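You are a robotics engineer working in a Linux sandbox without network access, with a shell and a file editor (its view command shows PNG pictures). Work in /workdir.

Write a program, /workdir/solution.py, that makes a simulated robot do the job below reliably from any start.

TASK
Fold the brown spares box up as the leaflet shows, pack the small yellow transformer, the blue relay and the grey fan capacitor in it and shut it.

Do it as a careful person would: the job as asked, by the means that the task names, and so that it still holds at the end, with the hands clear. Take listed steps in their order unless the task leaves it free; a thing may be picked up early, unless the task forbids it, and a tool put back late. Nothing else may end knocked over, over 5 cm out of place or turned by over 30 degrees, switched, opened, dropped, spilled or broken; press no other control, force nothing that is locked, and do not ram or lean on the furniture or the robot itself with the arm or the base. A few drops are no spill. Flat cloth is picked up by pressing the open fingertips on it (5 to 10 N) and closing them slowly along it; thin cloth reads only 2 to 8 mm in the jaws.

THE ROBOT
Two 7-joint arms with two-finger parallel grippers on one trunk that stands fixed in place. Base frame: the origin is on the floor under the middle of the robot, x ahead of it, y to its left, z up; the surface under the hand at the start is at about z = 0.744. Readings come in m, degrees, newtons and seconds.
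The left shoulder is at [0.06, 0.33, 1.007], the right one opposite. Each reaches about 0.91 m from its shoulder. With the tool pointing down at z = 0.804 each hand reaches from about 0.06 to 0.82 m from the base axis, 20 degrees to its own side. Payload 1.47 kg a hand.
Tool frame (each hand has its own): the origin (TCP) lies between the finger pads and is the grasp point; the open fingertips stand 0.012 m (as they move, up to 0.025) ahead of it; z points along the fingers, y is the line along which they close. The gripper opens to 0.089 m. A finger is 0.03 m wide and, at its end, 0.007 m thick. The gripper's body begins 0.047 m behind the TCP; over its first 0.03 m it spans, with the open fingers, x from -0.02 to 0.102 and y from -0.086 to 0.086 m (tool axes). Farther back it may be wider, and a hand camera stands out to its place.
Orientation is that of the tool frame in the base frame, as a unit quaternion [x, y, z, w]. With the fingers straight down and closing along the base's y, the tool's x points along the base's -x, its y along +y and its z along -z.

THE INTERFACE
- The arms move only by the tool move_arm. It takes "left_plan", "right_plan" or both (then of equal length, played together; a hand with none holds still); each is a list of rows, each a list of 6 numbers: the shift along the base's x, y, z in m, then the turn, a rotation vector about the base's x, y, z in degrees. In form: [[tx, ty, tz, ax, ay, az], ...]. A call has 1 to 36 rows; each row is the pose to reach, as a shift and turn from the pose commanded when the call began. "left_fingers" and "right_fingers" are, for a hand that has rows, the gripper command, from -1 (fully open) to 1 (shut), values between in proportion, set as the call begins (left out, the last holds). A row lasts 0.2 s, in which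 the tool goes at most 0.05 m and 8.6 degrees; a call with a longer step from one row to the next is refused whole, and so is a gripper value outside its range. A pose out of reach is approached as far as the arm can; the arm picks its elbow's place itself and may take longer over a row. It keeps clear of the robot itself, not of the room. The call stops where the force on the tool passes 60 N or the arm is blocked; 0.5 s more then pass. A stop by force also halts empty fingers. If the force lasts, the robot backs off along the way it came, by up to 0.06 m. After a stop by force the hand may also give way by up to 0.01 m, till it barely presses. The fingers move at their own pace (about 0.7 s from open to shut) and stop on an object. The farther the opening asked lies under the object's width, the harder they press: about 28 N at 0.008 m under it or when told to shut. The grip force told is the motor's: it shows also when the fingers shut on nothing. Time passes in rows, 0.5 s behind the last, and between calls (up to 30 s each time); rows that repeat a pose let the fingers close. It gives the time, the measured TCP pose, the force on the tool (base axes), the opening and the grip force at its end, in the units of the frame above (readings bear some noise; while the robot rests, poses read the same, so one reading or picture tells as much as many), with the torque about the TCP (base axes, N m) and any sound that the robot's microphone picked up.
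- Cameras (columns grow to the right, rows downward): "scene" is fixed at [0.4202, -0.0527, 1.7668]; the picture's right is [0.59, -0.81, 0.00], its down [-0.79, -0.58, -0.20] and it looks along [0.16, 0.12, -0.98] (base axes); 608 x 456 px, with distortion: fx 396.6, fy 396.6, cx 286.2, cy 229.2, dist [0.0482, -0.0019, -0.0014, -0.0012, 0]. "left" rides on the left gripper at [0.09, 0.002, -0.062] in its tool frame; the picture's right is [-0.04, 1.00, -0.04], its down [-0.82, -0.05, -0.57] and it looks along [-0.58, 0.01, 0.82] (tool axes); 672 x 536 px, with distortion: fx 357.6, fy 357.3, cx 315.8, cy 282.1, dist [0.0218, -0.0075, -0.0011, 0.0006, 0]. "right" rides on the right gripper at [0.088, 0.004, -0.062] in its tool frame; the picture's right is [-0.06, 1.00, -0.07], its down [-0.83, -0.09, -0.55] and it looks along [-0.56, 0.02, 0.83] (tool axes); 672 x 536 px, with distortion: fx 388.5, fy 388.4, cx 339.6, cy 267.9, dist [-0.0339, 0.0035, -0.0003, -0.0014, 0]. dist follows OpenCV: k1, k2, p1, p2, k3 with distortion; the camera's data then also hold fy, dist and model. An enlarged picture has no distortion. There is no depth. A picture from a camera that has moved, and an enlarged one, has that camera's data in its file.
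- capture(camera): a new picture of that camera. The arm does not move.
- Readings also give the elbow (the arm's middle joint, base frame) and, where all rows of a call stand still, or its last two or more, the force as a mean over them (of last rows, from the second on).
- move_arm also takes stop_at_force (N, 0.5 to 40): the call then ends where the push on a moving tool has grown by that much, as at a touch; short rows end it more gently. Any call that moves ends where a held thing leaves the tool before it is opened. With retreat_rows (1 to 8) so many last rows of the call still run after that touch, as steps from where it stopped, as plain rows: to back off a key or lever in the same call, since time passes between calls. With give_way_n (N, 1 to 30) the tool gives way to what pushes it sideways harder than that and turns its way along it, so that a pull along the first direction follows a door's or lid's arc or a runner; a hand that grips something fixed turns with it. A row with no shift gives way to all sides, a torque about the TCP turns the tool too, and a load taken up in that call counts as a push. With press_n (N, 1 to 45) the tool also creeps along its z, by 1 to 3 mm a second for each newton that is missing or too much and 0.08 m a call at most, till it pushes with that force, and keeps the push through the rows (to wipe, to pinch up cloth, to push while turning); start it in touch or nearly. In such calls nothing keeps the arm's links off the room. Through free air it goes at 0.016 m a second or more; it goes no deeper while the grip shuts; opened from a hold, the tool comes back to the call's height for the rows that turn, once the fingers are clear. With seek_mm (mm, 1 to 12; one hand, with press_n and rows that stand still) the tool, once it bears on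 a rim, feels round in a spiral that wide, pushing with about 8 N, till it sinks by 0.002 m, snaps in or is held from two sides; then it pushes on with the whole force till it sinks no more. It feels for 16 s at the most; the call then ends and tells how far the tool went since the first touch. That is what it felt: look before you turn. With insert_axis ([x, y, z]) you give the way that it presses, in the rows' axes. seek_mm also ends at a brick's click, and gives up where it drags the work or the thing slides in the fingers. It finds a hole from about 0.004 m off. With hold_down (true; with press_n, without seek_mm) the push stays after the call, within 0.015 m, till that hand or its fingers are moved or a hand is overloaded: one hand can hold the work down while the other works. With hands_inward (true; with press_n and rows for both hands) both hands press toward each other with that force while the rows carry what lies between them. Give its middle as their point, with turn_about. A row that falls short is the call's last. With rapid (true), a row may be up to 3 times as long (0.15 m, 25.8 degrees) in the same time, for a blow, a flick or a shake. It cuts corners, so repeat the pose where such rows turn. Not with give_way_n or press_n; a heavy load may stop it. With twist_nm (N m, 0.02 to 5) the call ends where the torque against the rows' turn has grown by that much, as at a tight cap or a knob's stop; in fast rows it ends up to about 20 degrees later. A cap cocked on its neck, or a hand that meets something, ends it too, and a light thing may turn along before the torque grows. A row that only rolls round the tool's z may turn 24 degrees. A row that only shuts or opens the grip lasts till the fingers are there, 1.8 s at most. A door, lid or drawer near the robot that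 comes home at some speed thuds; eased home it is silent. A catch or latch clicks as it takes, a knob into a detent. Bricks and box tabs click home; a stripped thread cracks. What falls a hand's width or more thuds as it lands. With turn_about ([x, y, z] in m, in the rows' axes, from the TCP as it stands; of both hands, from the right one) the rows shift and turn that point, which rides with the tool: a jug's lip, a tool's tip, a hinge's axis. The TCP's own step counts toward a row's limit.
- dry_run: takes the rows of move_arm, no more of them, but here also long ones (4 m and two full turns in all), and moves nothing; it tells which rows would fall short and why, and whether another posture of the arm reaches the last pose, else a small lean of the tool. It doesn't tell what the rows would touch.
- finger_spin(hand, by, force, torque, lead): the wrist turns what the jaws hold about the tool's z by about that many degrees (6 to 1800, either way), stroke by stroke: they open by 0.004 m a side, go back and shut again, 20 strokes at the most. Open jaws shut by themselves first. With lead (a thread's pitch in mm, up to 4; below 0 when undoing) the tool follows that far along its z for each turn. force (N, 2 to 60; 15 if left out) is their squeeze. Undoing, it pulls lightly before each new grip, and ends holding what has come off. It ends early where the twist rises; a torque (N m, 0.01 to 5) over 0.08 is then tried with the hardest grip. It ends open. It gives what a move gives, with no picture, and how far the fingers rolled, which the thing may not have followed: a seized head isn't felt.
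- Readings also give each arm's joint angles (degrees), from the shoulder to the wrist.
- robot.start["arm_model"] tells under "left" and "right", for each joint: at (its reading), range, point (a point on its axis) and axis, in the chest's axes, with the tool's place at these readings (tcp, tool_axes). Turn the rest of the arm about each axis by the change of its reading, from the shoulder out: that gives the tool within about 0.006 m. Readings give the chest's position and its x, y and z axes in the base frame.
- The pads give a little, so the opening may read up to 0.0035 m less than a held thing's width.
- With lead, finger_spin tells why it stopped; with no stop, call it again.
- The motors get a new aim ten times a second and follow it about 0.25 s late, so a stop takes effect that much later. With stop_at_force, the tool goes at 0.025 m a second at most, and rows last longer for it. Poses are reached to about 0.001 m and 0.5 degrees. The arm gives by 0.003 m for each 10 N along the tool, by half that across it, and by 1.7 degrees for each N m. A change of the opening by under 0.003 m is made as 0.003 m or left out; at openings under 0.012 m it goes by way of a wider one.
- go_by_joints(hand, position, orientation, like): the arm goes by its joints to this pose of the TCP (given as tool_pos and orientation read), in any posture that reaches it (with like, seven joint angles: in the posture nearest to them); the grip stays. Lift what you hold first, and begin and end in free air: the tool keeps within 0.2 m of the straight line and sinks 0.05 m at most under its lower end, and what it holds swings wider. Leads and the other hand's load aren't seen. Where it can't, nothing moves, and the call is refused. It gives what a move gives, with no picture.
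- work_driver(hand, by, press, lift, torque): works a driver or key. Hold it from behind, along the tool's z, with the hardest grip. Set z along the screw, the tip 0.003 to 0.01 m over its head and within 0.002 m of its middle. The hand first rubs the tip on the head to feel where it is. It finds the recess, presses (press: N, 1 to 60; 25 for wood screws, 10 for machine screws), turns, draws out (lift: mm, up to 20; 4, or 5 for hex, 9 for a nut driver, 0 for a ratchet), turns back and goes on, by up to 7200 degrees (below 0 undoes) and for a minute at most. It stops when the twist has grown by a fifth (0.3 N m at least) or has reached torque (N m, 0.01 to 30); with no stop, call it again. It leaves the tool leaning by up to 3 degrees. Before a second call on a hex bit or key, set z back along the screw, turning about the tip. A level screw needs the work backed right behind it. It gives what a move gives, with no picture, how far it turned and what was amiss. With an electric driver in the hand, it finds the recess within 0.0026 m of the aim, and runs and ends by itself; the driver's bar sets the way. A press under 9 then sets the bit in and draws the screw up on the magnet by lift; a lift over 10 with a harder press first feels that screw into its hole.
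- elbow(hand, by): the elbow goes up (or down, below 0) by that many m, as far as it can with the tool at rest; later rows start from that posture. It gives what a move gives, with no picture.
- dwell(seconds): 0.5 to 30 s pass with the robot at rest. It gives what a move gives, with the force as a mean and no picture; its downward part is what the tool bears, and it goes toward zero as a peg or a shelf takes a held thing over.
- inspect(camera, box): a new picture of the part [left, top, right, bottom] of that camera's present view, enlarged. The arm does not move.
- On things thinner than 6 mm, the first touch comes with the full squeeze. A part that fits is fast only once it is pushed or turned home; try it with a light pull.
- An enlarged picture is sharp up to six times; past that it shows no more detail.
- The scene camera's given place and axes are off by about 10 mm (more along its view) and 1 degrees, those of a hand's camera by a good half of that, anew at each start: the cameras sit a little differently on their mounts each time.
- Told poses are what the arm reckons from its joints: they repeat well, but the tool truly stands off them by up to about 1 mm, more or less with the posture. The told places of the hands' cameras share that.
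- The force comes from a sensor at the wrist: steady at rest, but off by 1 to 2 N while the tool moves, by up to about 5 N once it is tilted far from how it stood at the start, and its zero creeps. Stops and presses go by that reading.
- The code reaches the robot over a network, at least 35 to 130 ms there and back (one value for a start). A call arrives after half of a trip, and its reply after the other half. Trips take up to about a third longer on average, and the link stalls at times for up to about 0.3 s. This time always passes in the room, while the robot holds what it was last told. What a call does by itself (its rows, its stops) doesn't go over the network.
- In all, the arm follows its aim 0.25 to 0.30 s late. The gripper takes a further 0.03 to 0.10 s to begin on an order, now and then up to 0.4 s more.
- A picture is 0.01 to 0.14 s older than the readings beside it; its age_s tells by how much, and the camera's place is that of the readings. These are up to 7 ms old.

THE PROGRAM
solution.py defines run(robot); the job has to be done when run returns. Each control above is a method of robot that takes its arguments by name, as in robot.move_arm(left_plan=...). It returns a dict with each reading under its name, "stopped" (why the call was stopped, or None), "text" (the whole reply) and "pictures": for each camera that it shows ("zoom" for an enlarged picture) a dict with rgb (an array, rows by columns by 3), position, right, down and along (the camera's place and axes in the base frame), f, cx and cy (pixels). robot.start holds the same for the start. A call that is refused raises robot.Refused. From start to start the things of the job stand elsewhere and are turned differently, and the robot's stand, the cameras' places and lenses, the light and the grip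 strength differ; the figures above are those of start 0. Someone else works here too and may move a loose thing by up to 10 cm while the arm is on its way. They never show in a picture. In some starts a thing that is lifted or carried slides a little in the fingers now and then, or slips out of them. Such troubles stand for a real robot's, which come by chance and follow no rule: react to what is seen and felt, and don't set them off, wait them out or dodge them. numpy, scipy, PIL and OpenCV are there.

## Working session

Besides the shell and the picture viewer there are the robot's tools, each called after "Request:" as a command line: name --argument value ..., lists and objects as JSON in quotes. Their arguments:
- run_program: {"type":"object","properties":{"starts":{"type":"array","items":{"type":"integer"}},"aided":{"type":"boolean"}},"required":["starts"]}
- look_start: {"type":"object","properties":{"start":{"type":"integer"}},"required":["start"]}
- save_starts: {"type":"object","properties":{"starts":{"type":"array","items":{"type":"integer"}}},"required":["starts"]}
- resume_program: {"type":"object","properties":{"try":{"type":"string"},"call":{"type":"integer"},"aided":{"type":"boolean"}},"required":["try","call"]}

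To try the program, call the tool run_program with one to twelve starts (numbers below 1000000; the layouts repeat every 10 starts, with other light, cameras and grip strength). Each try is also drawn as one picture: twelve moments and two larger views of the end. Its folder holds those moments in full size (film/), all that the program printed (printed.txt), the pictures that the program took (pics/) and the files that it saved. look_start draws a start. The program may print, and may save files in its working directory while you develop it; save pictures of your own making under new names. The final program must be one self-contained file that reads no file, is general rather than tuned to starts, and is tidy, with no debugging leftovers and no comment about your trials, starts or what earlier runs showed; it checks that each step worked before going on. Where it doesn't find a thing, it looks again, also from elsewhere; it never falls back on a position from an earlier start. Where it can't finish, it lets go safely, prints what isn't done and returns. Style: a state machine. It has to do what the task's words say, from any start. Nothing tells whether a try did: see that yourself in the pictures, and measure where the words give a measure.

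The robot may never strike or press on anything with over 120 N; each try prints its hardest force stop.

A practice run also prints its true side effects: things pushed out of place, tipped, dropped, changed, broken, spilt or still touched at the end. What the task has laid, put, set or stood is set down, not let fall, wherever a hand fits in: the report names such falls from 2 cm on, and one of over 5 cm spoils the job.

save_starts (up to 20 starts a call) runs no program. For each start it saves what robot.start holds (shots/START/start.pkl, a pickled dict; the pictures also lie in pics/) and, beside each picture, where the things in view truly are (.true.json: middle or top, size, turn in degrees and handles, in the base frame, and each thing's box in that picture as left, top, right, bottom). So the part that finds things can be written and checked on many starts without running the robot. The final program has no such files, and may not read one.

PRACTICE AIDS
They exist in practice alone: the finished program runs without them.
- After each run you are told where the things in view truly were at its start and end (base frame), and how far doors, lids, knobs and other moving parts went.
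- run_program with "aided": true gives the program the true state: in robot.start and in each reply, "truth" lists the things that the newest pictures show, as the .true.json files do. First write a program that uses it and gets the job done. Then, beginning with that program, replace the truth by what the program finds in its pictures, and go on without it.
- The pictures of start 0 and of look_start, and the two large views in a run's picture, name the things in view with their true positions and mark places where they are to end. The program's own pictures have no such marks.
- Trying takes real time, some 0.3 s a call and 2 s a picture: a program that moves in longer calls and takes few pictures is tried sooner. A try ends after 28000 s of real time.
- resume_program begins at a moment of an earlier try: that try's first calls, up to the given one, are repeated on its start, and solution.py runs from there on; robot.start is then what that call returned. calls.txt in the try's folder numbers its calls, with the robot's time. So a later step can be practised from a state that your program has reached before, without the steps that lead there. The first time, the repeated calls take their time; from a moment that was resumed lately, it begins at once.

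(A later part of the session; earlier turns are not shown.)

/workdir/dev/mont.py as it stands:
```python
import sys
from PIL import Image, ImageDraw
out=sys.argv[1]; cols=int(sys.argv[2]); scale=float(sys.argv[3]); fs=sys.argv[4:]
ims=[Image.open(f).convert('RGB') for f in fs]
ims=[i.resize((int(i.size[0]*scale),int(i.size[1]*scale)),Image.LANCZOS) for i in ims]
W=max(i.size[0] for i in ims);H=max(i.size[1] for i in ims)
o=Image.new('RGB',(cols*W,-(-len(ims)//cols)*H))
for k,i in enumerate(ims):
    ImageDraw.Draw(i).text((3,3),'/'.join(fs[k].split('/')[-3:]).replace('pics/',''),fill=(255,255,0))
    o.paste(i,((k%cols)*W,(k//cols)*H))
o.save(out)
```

View /workdir/tmp/m.png

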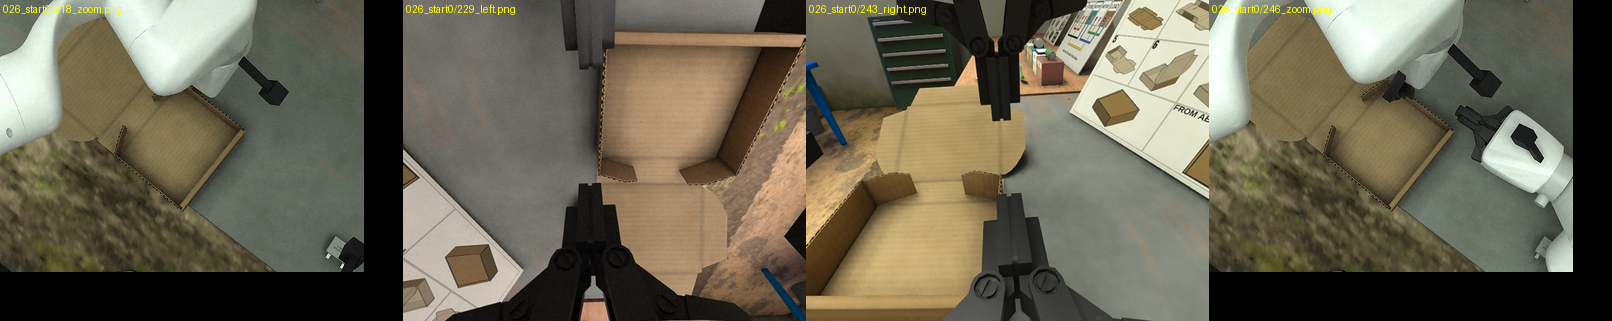

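```bash
cd /workdir && ls dev runs && cat dev/motion.py
```

```text
dev:
calls.py
dbg.py
e1.py
e2.py
e2b.py
e3.py
e4.py
e5.py
e6.py
fold.py
last.sh
lib0.py
mk.sh
mont.py
motion.py
vis0.py

runs:
002_start0
003_start0
004_start0
005_start0
006_start0
007_start0
008_start0
009_start0
010_start0
011_start0
012_start0
013_start0
014_start0
015_start0
016_start0
017_start0
018_start0
019_start0
020_start0
021_start0
022_start0
023_start0
024_start0
025_start0
026_start0
import re

import cv2
import numpy as np
from scipy.spatial.transform import Rotation

HANDS = ("left", "right")
SHOULDER = {"left": np.array([0.06, 0.33, 1.007]), "right": np.array([0.06, -0.33, 1.007])}
JAW_MAX = 0.0889
FINGER_HALF = 0.015
PAD = 0.0065
UPRIGHT = np.diag([1.0, -1.0, -1.0])


def turn(axis, degrees):
    return Rotation.from_euler(axis, degrees, degrees=True).as_matrix()


def attitude(camera, to_x=0.0, to_y=0.0):
    """Fingers down, camera at the azimuth `camera`, wrist leaning towards +x and +y."""
    return turn("y", to_x) @ turn("x", -to_y) @ turn("z", camera) @ UPRIGHT


def tip_ahead(opening):
    """How far the fingertips stand ahead of the TCP."""
    return np.sqrt(0.055 ** 2 - (0.0355 - (JAW_MAX - opening) / 2) ** 2) - 0.030


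def cosd(a):
    return np.cos(np.radians(a))


def sind(a):
    return np.sin(np.radians(a))


def sweep(first, last, step):
    return np.linspace(first, last, int(np.ceil(abs(last - first) / step)) + 1)


def spare_reach(hand, pose):
    """How much the arm could still stretch at this pose."""
    p, r = pose
    to_shoulder = SHOULDER[hand] - (p - 0.247 * r[:, 2])
    along = to_shoulder @ r[:, 2]
    return 0.649 - np.hypot(along, np.linalg.norm(to_shoulder - along * r[:, 2]) - 0.076)


class Trouble(Exception):
    """A step did not go as planned."""


class Arms:
    """Moves both hands through absolute poses (position, rotation matrix)."""

    def __init__(self, robot):
        self.robot = robot
        self.reading = robot.start
        self.aim = {hand: self.pose(hand) for hand in HANDS}

    def pose(self, hand):
        return (np.array(self.reading[hand + "_tool_pos"]),
                Rotation.from_quat(self.reading[hand + "_orientation"]).as_matrix())

    def force(self, hand):
        return np.array(self.reading.get(hand + "_mean force", self.reading[hand + "_wrist_force"]))

    def opening(self, hand):
        return self.reading[hand + "_gripper_width"]

    def _rows(self, ways, step, angle):
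        rows = {hand: [self.aim[hand]] for hand in ways}
        for i in range(max(map(len, ways.values()))):
            legs = {}
            for hand, way in ways.items():
                (p0, r0), (p1, r1) = rows[hand][-1], way[min(i, len(way) - 1)]
                legs[hand] = p0, r0, p1 - p0, Rotation.from_matrix(r1 @ r0.T).as_rotvec()
            count = int(np.ceil(max(max(np.linalg.norm(d) / step, np.degrees(np.linalg.norm(v)) / angle, 1)
                                    for _, _, d, v in legs.values()) - 1e-6))
            for hand, (p0, r0, d, v) in legs.items():
                rows[hand] += [(p0 + d * k / count, Rotation.from_rotvec(v * k / count).as_matrix() @ r0)
                               for k in range(1, count + 1)]
        return {hand: poses[1:] for hand, poses in rows.items()}

    def move(self, ways, jaws=None, step=0.04, angle=8.0, carrying=False, **options):
        """Leads each hand through its poses. Returns why it was stopped, or None."""
        rows = self._rows(ways, step, angle)
        for hand, opening in (jaws or {}).items():
            options[hand + "_fingers"] = float(np.clip(1 - 2 * opening / JAW_MAX, -1, 1))
        while all(rows.values()):
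            plans = {}
            for hand, poses in rows.items():
                p0, r0 = self.aim[hand]
                plans[hand + "_plan"] = [
                    np.r_[p - p0, Rotation.from_matrix(r @ r0.T).as_rotvec(degrees=True)].tolist()
                    for p, r in poses[:36]]
            self.reading = self.robot.move_arm(**plans, **options)
            why = self.reading["stopped"]
            short = [f"{key}: {value}" for key, value in self.reading.items() if "out of reach" in key]
            for hand, poses in rows.items():
                self.aim[hand] = self.pose(hand) if why or short else poses[:36][-1]
            if short:
                raise Trouble(short[0])
            if why and "left the tool" in why and not carrying:
                # Empty fingers that come off the card are reported as a lost load.
                done = int(re.search(r"row (\d+)", why).group(1)) - 1
                rows = self._rows({hand: poses[min(done, len(poses) - 1):] for hand, poses in rows.items()},
                                  step, angle)
            elif why and "stop_at_force" not in options:
                raise Trouble(why)
            elif why:
                return why
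            else:
                rows = {hand: poses[36:] for hand, poses in rows.items()}
        return None

    def go(self, hand, way, jaw=None, **options):
        return self.move({hand: way}, None if jaw is None else {hand: jaw}, **options)

    def shift(self, hand, by, **options):
        p, r = self.aim[hand]
        return self.go(hand, [(p + np.array(by), r)], **options)

    def set_jaw(self, hand, opening):
        return self.go(hand, [self.aim[hand]] * 2, jaw=opening)
```

```bash
cd /workdir && cat dev/fold.py && cat dev/e5.py
```

```text
class Frame:
    """A place and axes in the base frame."""

    def __init__(self, origin, axes):
        self.origin, self.axes = np.array(origin, float), axes

    def point(self, p):
        return self.origin + np.array(p) @ self.axes.T

    def local(self, p):
        return (np.array(p) - self.origin) @ self.axes

    def child(self, offset, rotation=np.eye(3)):
        return Frame(self.point(offset), self.axes @ rotation)

    @property
    def yaw(self):
        return np.degrees(np.arctan2(self.axes[1, 0], self.axes[0, 0]))

    def tool(self, point, att, jaw=0.0, finger=0):
        """Tool pose with the middle of the fingertips, or the edge of pad `finger` (+-1), at a point."""
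        r = self.axes @ att
        return self.point(point) - r @ [0, finger * jaw / 2, tip_ahead(jaw)], r

    def touch(self, point, att, push):
        """Tool pose in which the shut fingertips, pushing along `push`, just reach a point."""
        lead = np.clip(5 * (np.array(push) @ att)[:2], -1, 1) * [FINGER_HALF, PAD]
        return self.tool(np.array(point) - att[:, :2] @ lead, att)


CARD = 0.003
HALF_X, HALF_Y, EAR_Y = 0.0865, 0.0765, 0.074
BACK_WALL, LID = 0.0482, 0.1423
DOWN = (0, 0, -1)
SIDE_OF = {"left": -1, "right": 1}
OTHER = {"left": "right", "right": "left"}


def inner_wall(front, curl, r):
    """Point on the outer face of the inner wall, r from its hinge, and the direction that folds it."""
    along = lambda a: np.array([0, -cosd(a), sind(a)])
    push = along(front + curl + 90)
    hinge = np.array([0, -HALF_Y, CARD / 2]) + 0.049 * along(front) + 0.0065 * along(front + min(0.8 * curl, 90))
    return hinge + r * along(front + curl) - push * CARD / 2, push


class Folder:
    def __init__(self, robot):
        self.robot = robot
        self.arms = Arms(robot)
        self.table = 0.7437
        self.edge = 0.455
        self.locate()

    def flat(self, x, y, yaw):
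        return Frame((x, y, self.table), turn("z", yaw))

    def locate(self):
        o, yaw = true_pose(self.robot.T)
        self.box = self.flat(o[0], o[1], yaw)

    def home(self):
        ways = {h: [(np.array([0.42, s * 0.24, 1.0]), turn("z", s * a) @ UPRIGHT) for a in (-90, 0)] for h, s in zip(HANDS, (1, -1))}
        self.arms.move(ways)

    def rest(self, *hands):
        self.arms.move({h: [(np.array([0.42, 0.07 - SIDE_OF[h] * 0.27, self.table + 0.2]), UPRIGHT)] for h in hands})

    def press(self, spots, force):
        """Sets shut fingers down on the card; spots: hand -> (x, y, attitude) in the box frame."""
        ways = {h: [self.box.touch((x, y, z), att, DOWN) for z in (0.11, 0.03, 0.008, CARD + 0.0005)]
                for h, (x, y, att) in spots.items()}
        self.arms.move(ways, jaws=dict.fromkeys(spots, 0.0))
        self.arms.move({h: way[-1:] * 5 for h, way in ways.items()}, press_n=force, hold_down=True, insert_axis=list(DOWN))

    def release(self, *hands):
        aim = self.arms.aim
        self.arms.move({h: [(aim[h][0] + [0, 0, 0.02], aim[h][1])] * 2 for h in hands}, step=0.008)
        aim.update({h: self.arms.pose(h) for h in hands})
        self.arms.move({h: [(aim[h][0] + [0, 0, 0.09], aim[h][1])] for h in hands})

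    def drag(self, spots, goal):
        start = np.r_[self.box.origin[:2], self.box.yaw]
        lean = {"left": attitude(0, -10, 12), "right": attitude(0, -10, -20)}
        self.press({h: (*spot, self.box.axes.T @ lean[h]) for h, spot in spots.items()}, 10)
        frames = [self.flat(*(start + (np.array(goal) - start) * [t * t if goal[0] < start[0] else t, t, t])) for t in np.linspace(0, 1, 9)[1:]]
        self.arms.move({h: [f.touch((*spot, CARD + 0.0005), f.axes.T @ lean[h], DOWN) for f in frames] for h, spot in spots.items()},
                       step=0.015, press_n=10, insert_axis=list(DOWN))
        self.release(*spots)
        self.locate()

    def fold_side(self, hand, bend=170, wait=4):
        s = SIDE_OF[hand]
        self.press({OTHER[hand]: (-s * 0.01, 0.04, attitude(90, -s * 8))}, 15)
        self.locate()
        att = attitude(90 + 90 * s, s * 55)
        def pose(a):
            r, y = np.interp(a, [-10, 30], [0.043, 0.038]), np.interp(a, [30, 70], [-0.045, -0.045])
            push = np.array([-s * sind(a), 0, cosd(a)])
            return self.box.touch(np.array([s * (HALF_X + r * cosd(a)), y, CARD / 2 + r * sind(a)]) - push * CARD / 2, att, push)
        out = lambda x, z: self.box.touch((s * x, -0.045, z), att, (0, 0, 1))
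        self.arms.go(hand, [out(0.17, 0.1), out(0.17, -0.006), out(0.15, -0.008), out(0.135, -0.008)], jaw=0)
        self.arms.go(hand, [pose(a) for a in sweep(-10, 45, 7)])
        self.arms.go(hand, [pose(a) for a in sweep(50, 145, 7)])
        for a in range(150, bend + 1, 5): self.arms.go(hand, [pose(a)] * 2)
        if wait: self.robot.dwell(seconds=wait)
        self.arms.go(hand, [pose(a) for a in sweep(bend, 50, 12)] + [out(0.17, 0.1)])
        self.release(OTHER[hand])
        self.rest(*HANDS)

    def grip_side(self, hand, y, angle=84):
        s = SIDE_OF[hand]
        att = attitude(90, s * (90 - angle))
        pose = lambda r: self.box.tool((s * (HALF_X + r * cosd(angle)), y, CARD / 2 + r * sind(angle)), att, CARD)
        self.arms.go(hand, [pose(0.12), pose(0.05), pose(0.02)], jaw=0.035)
        self.arms.set_jaw(hand, 0)

    def let_go(self, hand, jaw=0.035, back=0.08):
        self.arms.set_jaw(hand, jaw)
        self.arms.shift(hand, -back * self.arms.aim[hand][1][:, 2])

    def fold_ears(self, hand, bend=155, wait=4):
        s = SIDE_OF[hand]
        self.press({OTHER[hand]: (-s * 0.025, 0.035, attitude(90, -s * 12))}, 12)
        self.locate()
        side = self.box.child((s * HALF_X, 0, CARD / 2), turn("y", s * 0))
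        att = attitude(90 - 90 * s, s * 8)
        for e in (-1, 1):
            def pose(a, z=0.022):
                push = np.array([-s * cosd(a), -e * sind(a), 0])
                reach = CARD / 2 + FINGER_HALF * abs(push[0]) + PAD * abs(push[1])
                return side.tool(np.array([-s * 0.038 * sind(a), e * (EAR_Y + 0.038 * cosd(a)), z]) - push * reach, att)
            self.arms.go(hand, [pose(-58, 0.09), pose(-58)], jaw=0)
            self.arms.go(hand, [pose(a) for a in sweep(-58, 90, 10)])
            self.arms.go(hand, [pose(a) for a in sweep(90, bend, 10)])
            if wait: self.robot.dwell(seconds=wait)
            self.arms.go(hand, [pose(a) for a in sweep(bend, 55, 15)] + [pose(55, 0.09)])
        self.release(OTHER[hand])
        self.rest(*HANDS)

    def raise_front(self):
        self.press({"left": (0.0, 0.035, attitude(90, -8))}, 15)
        self.locate()
        att = attitude(180, 60)
        def pose(a, x=0.075):
            push = np.array([0, sind(a), cosd(a)])
            spot = np.array([x, -HALF_Y - 0.036 * cosd(a), CARD / 2 + 0.036 * sind(a)]) - push * CARD / 2
            return self.box.touch(spot - [0, 0, 0.007], att, (0, 0.5, 1))
        self.arms.go("right", [self.box.tool((0.14, -0.125, 0.1), att), pose(-15, 0.13), pose(-15)], jaw=0)
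        self.arms.go("right", [pose(a) for a in sweep(-15, 45, 7)])
        self.arms.go("right", [pose(a) for a in sweep(50, 96, 7)])
        self.robot.dwell(seconds=4)
        self.arms.go("right", [pose(a) for a in sweep(92, 25, 12)] + [pose(25, 0.13), self.box.tool((0.14, -0.125, 0.1), att)])
        self.release("left")
        self.rest(*HANDS)

    def roll_front(self):
        self.press({"left": (0, 0.04, attitude(90, 0, 12))}, 15)
        self.locate()
        def wrap(front, curl, back=0.0):
            tip, push = inner_wall(front, curl, 0.033)
            jaw = 0.0095 + 0.066 * cosd(max(curl, 90) / 2)
            return self.box.tool(tip - back * push, attitude(0, 0, -min(45, 90 - curl / 2)), jaw, finger=-1), jaw
        def nudge(front, curl, back=0.0, up=0.0):
            tip, push = inner_wall(front, curl, 0.03)
            return self.box.touch(tip + [0, -back, up], attitude(0, 0, -55 + curl / 3), push)
        self.arms.go("right", [nudge(25, 0, 0.035, 0.09), nudge(25, 0, 0.035), nudge(25, 0)], jaw=0)
        way = [nudge(f, np.interp(f, [50, 90], [0, 50])) for f in sweep(25, 90, 6)] + [nudge(90, c) for c in sweep(55, 92, 6)]
        self.arms.go("right", way[:12])
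        self.arms.go("right", way[12:])
        self.robot.dwell(seconds=4)
        self.robot.capture(camera="right")
        self.arms.go("right", way[:4:-2] + [nudge(45, 30, 0.025)])
        pose, jaw = wrap(45, 30, 0.035)
        self.arms.go("right", [self.arms.aim["right"]] * 2 + [pose], jaw=jaw)
        self.arms.go("right", [wrap(f, c)[0] for f, c in zip(np.linspace(45, 90, 10), np.linspace(30, 65, 10))], step=0.01)
        self.robot.capture(camera="right")
        self.arms.go("right", [wrap(90, c)[0] for c in sweep(65, 90, 5)])
        for curl in range(90, 181, 15):
            self.arms.go("right", [wrap(90, min(180, curl + 15))[0]] * 3, jaw=wrap(90, curl)[1], angle=4)
            if curl in (90, 120, 150): self.robot.capture(camera="right")
        self.arms.set_jaw("right", 0)
        self.robot.capture(camera="right")
        self.arms.set_jaw("right", 0.03)
        self.arms.set_jaw("right", 0)
        self.release("left")
        self.rest("left")

    def lid(self, back, lid=0.0):
        """Frame on the lid's hinge: z runs along the lid, y out of its outer face."""
        wall = self.box.child((0, HALF_Y, CARD / 2), turn("x", back - 90))
        return wall.child((0, 0, BACK_WALL), turn("x", lid))

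    def raise_back(self):
        self.press({"right": (0.0, -0.005, attitude(0, 0, -8))}, 15)
        self.locate()
        att = turn("z", 20) @ attitude(0, 0, 55)
        def pose(a, out=0.0):
            lid = self.lid(a)
            p, r = self.box.touch(self.box.local(lid.point((-0.106, CARD / 2, 0.108))), att, (0, -sind(a), cosd(a)))
            return p + out * self.box.axes @ [-0.35, 1, 0], r
        start = pose(-4, 0.035)
        self.arms.go("left", [(start[0] + [0, 0, 0.1], start[1]), start, pose(-4)], jaw=0)
        self.arms.go("left", [pose(a) for a in sweep(-4, 45, 4)])
        self.arms.go("left", [pose(a) for a in sweep(50, 97, 4)])
        self.robot.dwell(seconds=4)
        self.arms.go("left", [pose(a) for a in sweep(97, 35, 6)] + [pose(35, 0.1)])

    def flap_pose(self, lid, x, depth, camera=0, lean=0):
        return lid.tool((x, 0, LID - depth), attitude(camera, lean), CARD)

    def take_lid(self, goal):
        pose = lambda back, lid=0, depth=0.02: self.flap_pose(self.lid(back, lid), -0.02, depth)
        self.arms.go("left", [pose(48, 0, -0.06), pose(48)], jaw=0.08)
        self.arms.set_jaw("left", 0)
        self.arms.go("left", [pose(a, 0) for a in sweep(48, 82, 5)] + [pose(82, 8)])
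        self.release("right")
        self.rest("right")
        start, way = np.r_[self.box.origin[:2], self.box.yaw], []
        for place in np.linspace(start, goal, 16):
            self.box = self.flat(*place)
            way.append(pose(82, 8))
        self.arms.go("left", way, step=0.02, angle=5)

    def crease(self, hand, hinge, camera, bend, pinch):
        """Folds the panel that stands out along the frame's z over towards its -y."""
        att = attitude(camera)
        def spot(a, r=0.03):
            push = np.array([0, -cosd(a), -sind(a)])
            return np.array([0, -r * sind(a), r * cosd(a)]) - push * CARD / 2, push
        pose = lambda a, r=0.03: hinge.touch(spot(a, r)[0], att, spot(a, r)[1])
        self.arms.go(hand, [pose(-15, 0.07)] * 3 + [pose(-25, 0.033)], jaw=0)
        self.arms.go(hand, [pose(a) for a in sweep(-25, 45, 8)])
        self.arms.go(hand, [pose(a) for a in sweep(50, bend, 8)])
        self.robot.dwell(seconds=3)
        self.arms.go(hand, [pose(a) for a in sweep(bend, 40, 15)] + [pose(30, 0.05)])
        if pinch:
            jaw = 0.04
            pad = lambda a, r=0.03: hinge.tool(spot(a, r)[0], att, jaw, finger=round(cosd(camera)))
            self.arms.go(hand, [pad(30, 0.05)] * 3 + [pad(a) for a in sweep(45, 135, 8)] + [pad(140, 0.033)], jaw=jaw)
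            self.arms.set_jaw(hand, 0.02)
            self.arms.go(hand, [hinge.tool((0, -0.003, -0.035), att, 0.006)])
            self.arms.set_jaw(hand, 0)

    def wing(self, s):
        return self.lid(82, 8).child((s * 0.082, 0, 0.078), turn("y", s * 90))

    def part_pose(self, xy, z, r, jaw):
        low = FINGER_HALF * abs(r[2, 0])
        return (np.array([xy[0], xy[1], self.table + z + low]) - r[:, 2] * tip_ahead(jaw), r)

    def grip_attitude(self, hand, xy, closing):
        """Least lean about the closing line with which the hand reaches the place."""
        camera = (closing + 90 + 90) % 180 - 90
        for lean in (0, 10, -10, 20, -20, 30, -30, 38, -38):
            for cam in (camera, camera - 180 * np.sign(camera)):
                r = turn("z", cam) @ turn("y", lean) @ UPRIGHT
                if lean <= 10 and abs(cam) < 135 and spare_reach(hand, self.part_pose(xy, 0.05, r, 0.04)) > 0.02:
                    return r
        raise Trouble("out of reach")

    def pick(self, name):
        t = self.robot.T[name]
        closing = t["yaw"] + (0 if "capac" in name else 90)
        width = t["size"][0 if "capac" in name else 1]
        r = self.grip_attitude("right", t["centre"], closing)
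        pose = lambda z: self.part_pose(t["centre"], z, r, width)
        self.arms.go("right", [pose(0.06), pose(0.02), pose(0.004)], jaw=width + 0.02)
        self.arms.set_jaw("right", width - 0.01)
        self.arms.go("right", [pose(0.034)])
        return r, width

    def park(self, name, xy):
        r, width = self.pick(name)
        r = turn("z", -np.degrees(np.arctan2(r[1, 0], r[0, 0]))) @ r
        pose = lambda z: self.part_pose(xy, z, r, width)
        self.arms.go("right", [pose(0.034), pose(0.008), pose(0.004)])
        self.arms.set_jaw("right", width + 0.02)
        self.arms.go("right", [pose(0.06)])
def run(robot):
    robot=Spy(robot); f=Folder(robot); a=f.arms
    try:
        f.raise_back(); f.take_lid((f.edge+0.09,0.07,-90)); snap(robot,f.box.origin,0.25)
        f.crease('right',f.wing(1),180,125,True); robot.capture(camera='left')
        f.let_go('left',back=0.075)
        f.crease('left',f.lid(82,8).child((-0.02,0,LID)),0,125,True); robot.dwell(seconds=3); robot.capture(camera='right')
        f.let_go('left',0.088,0.07)
    except Trouble as e: log('TROUBLE',e)
    snap(robot,f.box.origin,0.25)
```

```bash
cd /workdir && cat dev/dbg.py && cat dev/last.sh dev/mk.sh && cat dev/vis0.py
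```

```text
import pickle
np.set_printoptions(precision=4, suppress=True, linewidth=200)
SHORT={'left side':'LS','right side':'RS','left front ear':'LFE','right front ear':'RFE','left back ear':'LBE','right back ear':'RBE','front wall':'FW','wall top':'WT','inner wall':'IW','back wall':'BW','lid':'LID','lid flap':'FL','left lid wing':'LW','right lid wing':'RW'}
def truth(r):
    return {t['name'].replace('brown spares box ','').replace('brown spares ',''):t for t in r.get('truth',[])}
def log(*a):
    with open('log.txt','a') as f: print(*a,file=f)
class Spy:
    """Logs every call."""
    def __init__(s,robot):
        s._r=robot; s.start=robot.start; s.Refused=robot.Refused; s.n=0; s.last={}; s.now=robot.start; s.T=truth(robot.start)
    def __getattr__(s,name):
        def call(**kw):
            before=s.now; r=getattr(s._r,name)(**kw); s.n+=1; s.now=r if 'left_tool_pos' in r else s.now; T=truth(r); s.T.update(T)
            o='%d %s t%.0f'%(s.n,name[:4]+''.join(h[0].upper() for h in ('left','right') if h+'_plan' in kw),r.get('time_s',-1))
            cur={k:round(T[n]['now']) for n,k in SHORT.items() if n in T}
            if 'box' in T: cur['box']='(%d,%d,%d)y%gt%g'%(*np.round(np.array(T['box']['centre'])*1000),T['box']['yaw'],T['box']['tilt'])
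            for k,v in cur.items():
                if s.last.get(k,0)!=v: o+=' %s%s'%(k,v)
            s.last.update(cur)
            for h in ('left','right'):
                f=r.get(h+'_mean force',r.get(h+'_wrist_force',[0,0,0]))
                if np.linalg.norm(f)>1.5: o+=' F%s(%.1f,%.1f,%.1f)'%(h[0],*f)
                if r.get(h+'_finger_force',0)>2 and r[h+'_gripper_width']>0.0003: o+=' G%s%.1f/%.0fN'%(h[0],r[h+'_gripper_width']*1000,r[h+'_finger_force'])
                if r.get(h+'_elbow',[0,0,2])[2]<1.0: o+=' ELBOW%s%.2f'%(h[0],r[h+'_elbow'][2])
            if name=='move_arm' and 'left_tool_pos' in before:
                c=plan_clearance(before,r,kw)
                if c[0]<0.012: o+=' NEAR%.0f:%s/%s'%(c[0]*1000,c[1],c[2])
                for h in HANDS:
                    q=r[h+'_joint angles']
                    if abs(q[6])>160 or q[3]>170 or abs(q[4])>160 or q[5]<-85: o+=' JOINTS%s%s'%(h[0],np.round(q).astype(int))
            if r.get('stopped'): o+=' STOP '+r['stopped'][11:80]
            for k,v in r.items():
                if 'sound' in k or 'hear' in k or 'microph' in k: o+=' %s:%s'%(k,v)
                elif 'reach' in k or 'clear' in k: o+=' SHORT %s %s'%(k[0],str(v)[:130])
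            log(o)
            with open('calls.pkl','ab') as f: pickle.dump((name,kw,{k:v for k,v in r.items() if k!='pictures'}),f)
            return r
        return call
def true_pose(T):
    b=T['box']; yaw=b['yaw']; o=np.array(b['centre'])
    for n in ('back wall','front wall'):
        pass
    return o,yaw
def snap(robot,centre,half=0.17):
    c=SCENE if 'scene' not in robot.start['pictures'] else robot.start['pictures']['scene']
    if c is None: c=robot.capture(camera='scene')['pictures']['scene']; globals()['SCENE']=c
    d=np.array(centre)-c['position']; z=d@c['along']
    u=c['cx']+c['f']*(d@c['right'])/z; v=c['cy']+c['f']*(d@c['down'])/z; h=c['f']*half/z
    robot.inspect(camera='scene',box=[int(max(0,u-h*1.33)),int(max(0,v-h)),int(min(607,u+h*1.33)),int(min(455,v+h))])
SCENE=None
def _boxes(jaw):
    k=0.05+0.41*jaw; t=tip_ahead(jaw)
    B={'body':((-0.03,-0.052,-0.08),(0.03,0.052,-0.047)),'body2':((-0.0375,-0.05,-0.15),(0.0375,0.05,-0.08)),'block':((-0.056,-0.02,-0.12),(-0.03,0.02,-0.076)),
       'cam':((0.07,-0.018,-0.1),(0.118,0.022,-0.055)),'bracket':((0.03,-0.008,-0.11),(0.09,0.01,-0.07)),'wrist':((-0.038,-0.038,-0.3),(0.038,0.038,-0.15))}
    for s in (-1,1):
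        y=sorted((s*jaw/2,s*(jaw/2+0.008))); B['pad%d'%s]=((-0.015,y[0],t-0.04),(0.015,y[1],t))
        y=sorted((s*jaw/2,s*k)); B['knuckle%d'%s]=((-0.015,y[0],-0.07),(0.015,y[1],t-0.045))
    return {n:(np.array(a),np.array(b)) for n,(a,b) in B.items()}
_G=np.array([(i,j,k) for i in np.linspace(0,1,4) for j in np.linspace(0,1,4) for k in np.linspace(0,1,5)])
def clearance(pl,jl,pr,jr):
    if np.linalg.norm(pl[0]-pr[0])>0.35: return 1,'',''
    best=(1,'','')
    for (pa,ja,pb,jb,sw) in ((pl,jl,pr,jr,1),(pr,jr,pl,jl,-1)):
        A=_boxes(ja); names=list(A); P=np.vstack([a+(b-a)*_G for a,b in A.values()]); Q=((P@pa[1].T+pa[0])-pb[0])@pb[1]
        for n,(a,b) in _boxes(jb).items():
            e=np.maximum(a-Q,Q-b); d=np.linalg.norm(np.maximum(e,0),axis=1)+np.minimum(e.max(1),0); i=d.argmin()
            if d[i]<best[0]: best=(d[i],)+(names[i//len(_G)],n)[::sw]
    return best
def plan_clearance(before,after,kw):
    P={h:(np.array(before[h+'_tool_pos']),Rotation.from_quat(before[h+'_orientation']).as_matrix()) for h in HANDS}
    n=max(len(kw.get(h+'_plan',[])) for h in HANDS); best=(1,'','')
    for i in range(n):
        Q={h:(P[h][0]+kw[h+'_plan'][i][:3],Rotation.from_rotvec(kw[h+'_plan'][i][3:],degrees=True).as_matrix()@P[h][1]) if h+'_plan' in kw else P[h] for h in HANDS}
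        best=min(best,clearance(Q['left'],min(JAW_MAX,after['left_gripper_width']),Q['right'],min(JAW_MAX,after['right_gripper_width'])))
    return best
#!/bin/bash
cd /workdir; d=$(ls -d runs/* | tail -1); echo $d $(tail -1 $d/calls.txt); cat $d/log.txt
fs=$(ls $d/pics/*.png | grep -v '/000_' | tail -n ${1:-6}); [ -n "$fs" ] && python3 dev/mont.py tmp/m.png ${2:-3} ${3:-0.75} $fs
#!/bin/bash
cd /workdir; cat "$@" > solution.py; python3 -m py_compile solution.py
import numpy as np, cv2, json
def load(f):
    c=json.load(open(f.replace('.png','.json'))); c['rgb']=cv2.imread(f)[:,:,::-1].copy(); return c
def project(c,P):
    d=np.asarray(P,float)-c['position']; z=d@np.array(c['along']); x=d@np.array(c['right'])/z; y=d@np.array(c['down'])/z
    k1,k2,p1,p2,k3=c.get('dist') or [0]*5
    r2=x*x+y*y; g=1+r2*(k1+r2*(k2+r2*k3))
    xd=x*g+2*p1*x*y+p2*(r2+2*x*x); yd=y*g+p1*(r2+2*y*y)+2*p2*x*y
    return np.stack([c['cx']+c['f']*xd,c['cy']+c.get('fy',c['f'])*yd],-1)
def rectify(c,o,ex,ey,xr,yr,res):
    X,Y=np.meshgrid(np.arange(xr[0],xr[1],res*np.sign(xr[1]-xr[0])),np.arange(yr[0],yr[1],res*np.sign(yr[1]-yr[0])))
    P=np.array(o)+X[...,None]*np.array(ex)+Y[...,None]*np.array(ey)
    uv=project(c,P).astype(np.float32)
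    return cv2.remap(c['rgb'],uv[...,0],uv[...,1],cv2.INTER_LINEAR)
def grid(im,xr,yr,res,step=0.01,col=(0,255,255)):
    o=im.copy()
    for v in np.arange(-1,1,step):
        i=int(round((v-xr[0])/res*np.sign(xr[1]-xr[0]))); j=int(round((v-yr[0])/res*np.sign(yr[1]-yr[0])))
        cv2.line(o,(i,0),(i,9999),col,1); cv2.line(o,(0,j),(9999,j),col,1)
    o=cv2.addWeighted(o,0.25,im,0.75,0)
    for v in np.arange(-1,1,step):
        i=int(round((v-xr[0])/res*np.sign(xr[1]-xr[0]))); j=int(round((v-yr[0])/res*np.sign(yr[1]-yr[0])))
        cv2.putText(o,'%d'%round(v*1000),(i-10,10),0,0.3,col,1); cv2.putText(o,'%d'%round(v*1000),(0,j+3),0,0.3,col,1)
    return o
```

```bash
cd /workdir && cat runs/026_start0/log.txt | head -60; cat runs/025_start0/log.txt; ls runs/025_start0 runs/025_start0/pics; cat runs/025_start0/printed.txt; cat dev/e6.py
```

```text
1 moveR t350 LS90 RS90 LFE90 RFE90 LBE64 RBE71 FW90 WT82 IW97 box(527,93,745)y-3t0
2 moveR t352 box(530,96,745)y-3t0 Fr(-2.0,-1.6,11.1)
3 moveL t355 BW2 Fr(-2.5,-2.0,15.8)
4 moveL t358 LS89 LBE65 FW89 BW9 Fr(-1.3,-1.1,14.6)
5 moveL t362 BW0 Fr(-1.3,-1.2,14.9)
6 dwel t366 Fr(-1.3,-1.2,14.9)
7 moveL t370 FW90 Fr(-1.3,-1.6,15.0)
8 moveL t372 Fr(-1.2,-1.0,15.0)
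9 moveL t374 Fr(-1.2,-1.1,14.9)
10 moveL t376 Fr(-0.7,-0.4,14.1)
11 moveR t378 box(527,94,745)y-3t0
12 moveR t379 NEAR3:knuckle1/body2
13 moveR t381
14 moveL t388
15 capt t-1 LID33
16 insp t-1
17 moveR t394
18 moveR t397
19 moveR t400
20 dwel t404
21 moveR t406
22 moveR t410
23 moveR t411
24 moveR t412
25 moveR t414
26 capt t-1
27 moveL t415
28 moveL t416
29 moveL t418
30 moveL t422
31 moveL t425
32 dwel t428
33 moveL t431
34 moveL t435
35 moveL t436
36 moveL t437
37 moveL t438
38 dwel t442
39 capt t-1
40 moveL t444
41 moveL t445
42 insp t-1
1 moveR t337 LS90 RS90 LFE90 RFE90 LBE64 RBE71 FW90 WT77 IW102 box(526,93,745)y-3t0
2 moveR t338
3 moveR t340
4 capt t-1
5 moveR t341
6 capt t-1
7 moveR t342
8 moveR t343 WT82 IW97 box(527,94,745)y-3t0 STOP row 1 (right hand): the force on the tool changed by as much as was a heard:click, click
9 dwel t347 box(527,93,745)y-3t0
10 moveR t348
11 capt t-1
runs/025_start0:
calls.pkl
calls.txt
film
film.png
log.txt
pics
printed.txt
solution.py

runs/025_start0/pics:
192_right.json
192_right.png
194_right.json
194_right.png
200_right.json
200_right.png
def run(robot):
    robot=Spy(robot); f=Folder(robot); a=f.arms; d=-1
    for name,att,force,step,spot in (('vert',attitude(0),4,0.015,0.055),('leany',attitude(0,-15),4,0.015,0.055),('leanx',attitude(0,0,15),4,0.015,0.055),
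        ('leanx',attitude(0,0,15),8,0.015,0.055),('leany',attitude(0,-15),8,0.015,0.055),('leany slow',attitude(0,-15),8,0.005,0.055),
        ('leany lid',attitude(0,-15),4,0.015,0.2),('leanx lid',attitude(0,0,15),4,0.015,0.2),('leany lid',attitude(0,-15),8,0.015,0.2),('vert lid',attitude(0),8,0.015,0.2)):
        f.press({'left':(0,spot,att)},force); f.locate(); p0=f.box.point((0,spot,0)); t0=a.pose('left')[0]
        a.shift('left',(0,d*0.12,0),step=step,press_n=force,insert_axis=list(DOWN)); f.locate()
        log('###',name,force,'card',(f.box.point((0,spot,0))-p0)*1000,'tool',(a.pose('left')[0]-t0)*1000,a.force('left'))
        f.release('left'); f.locate(); d=-d
```

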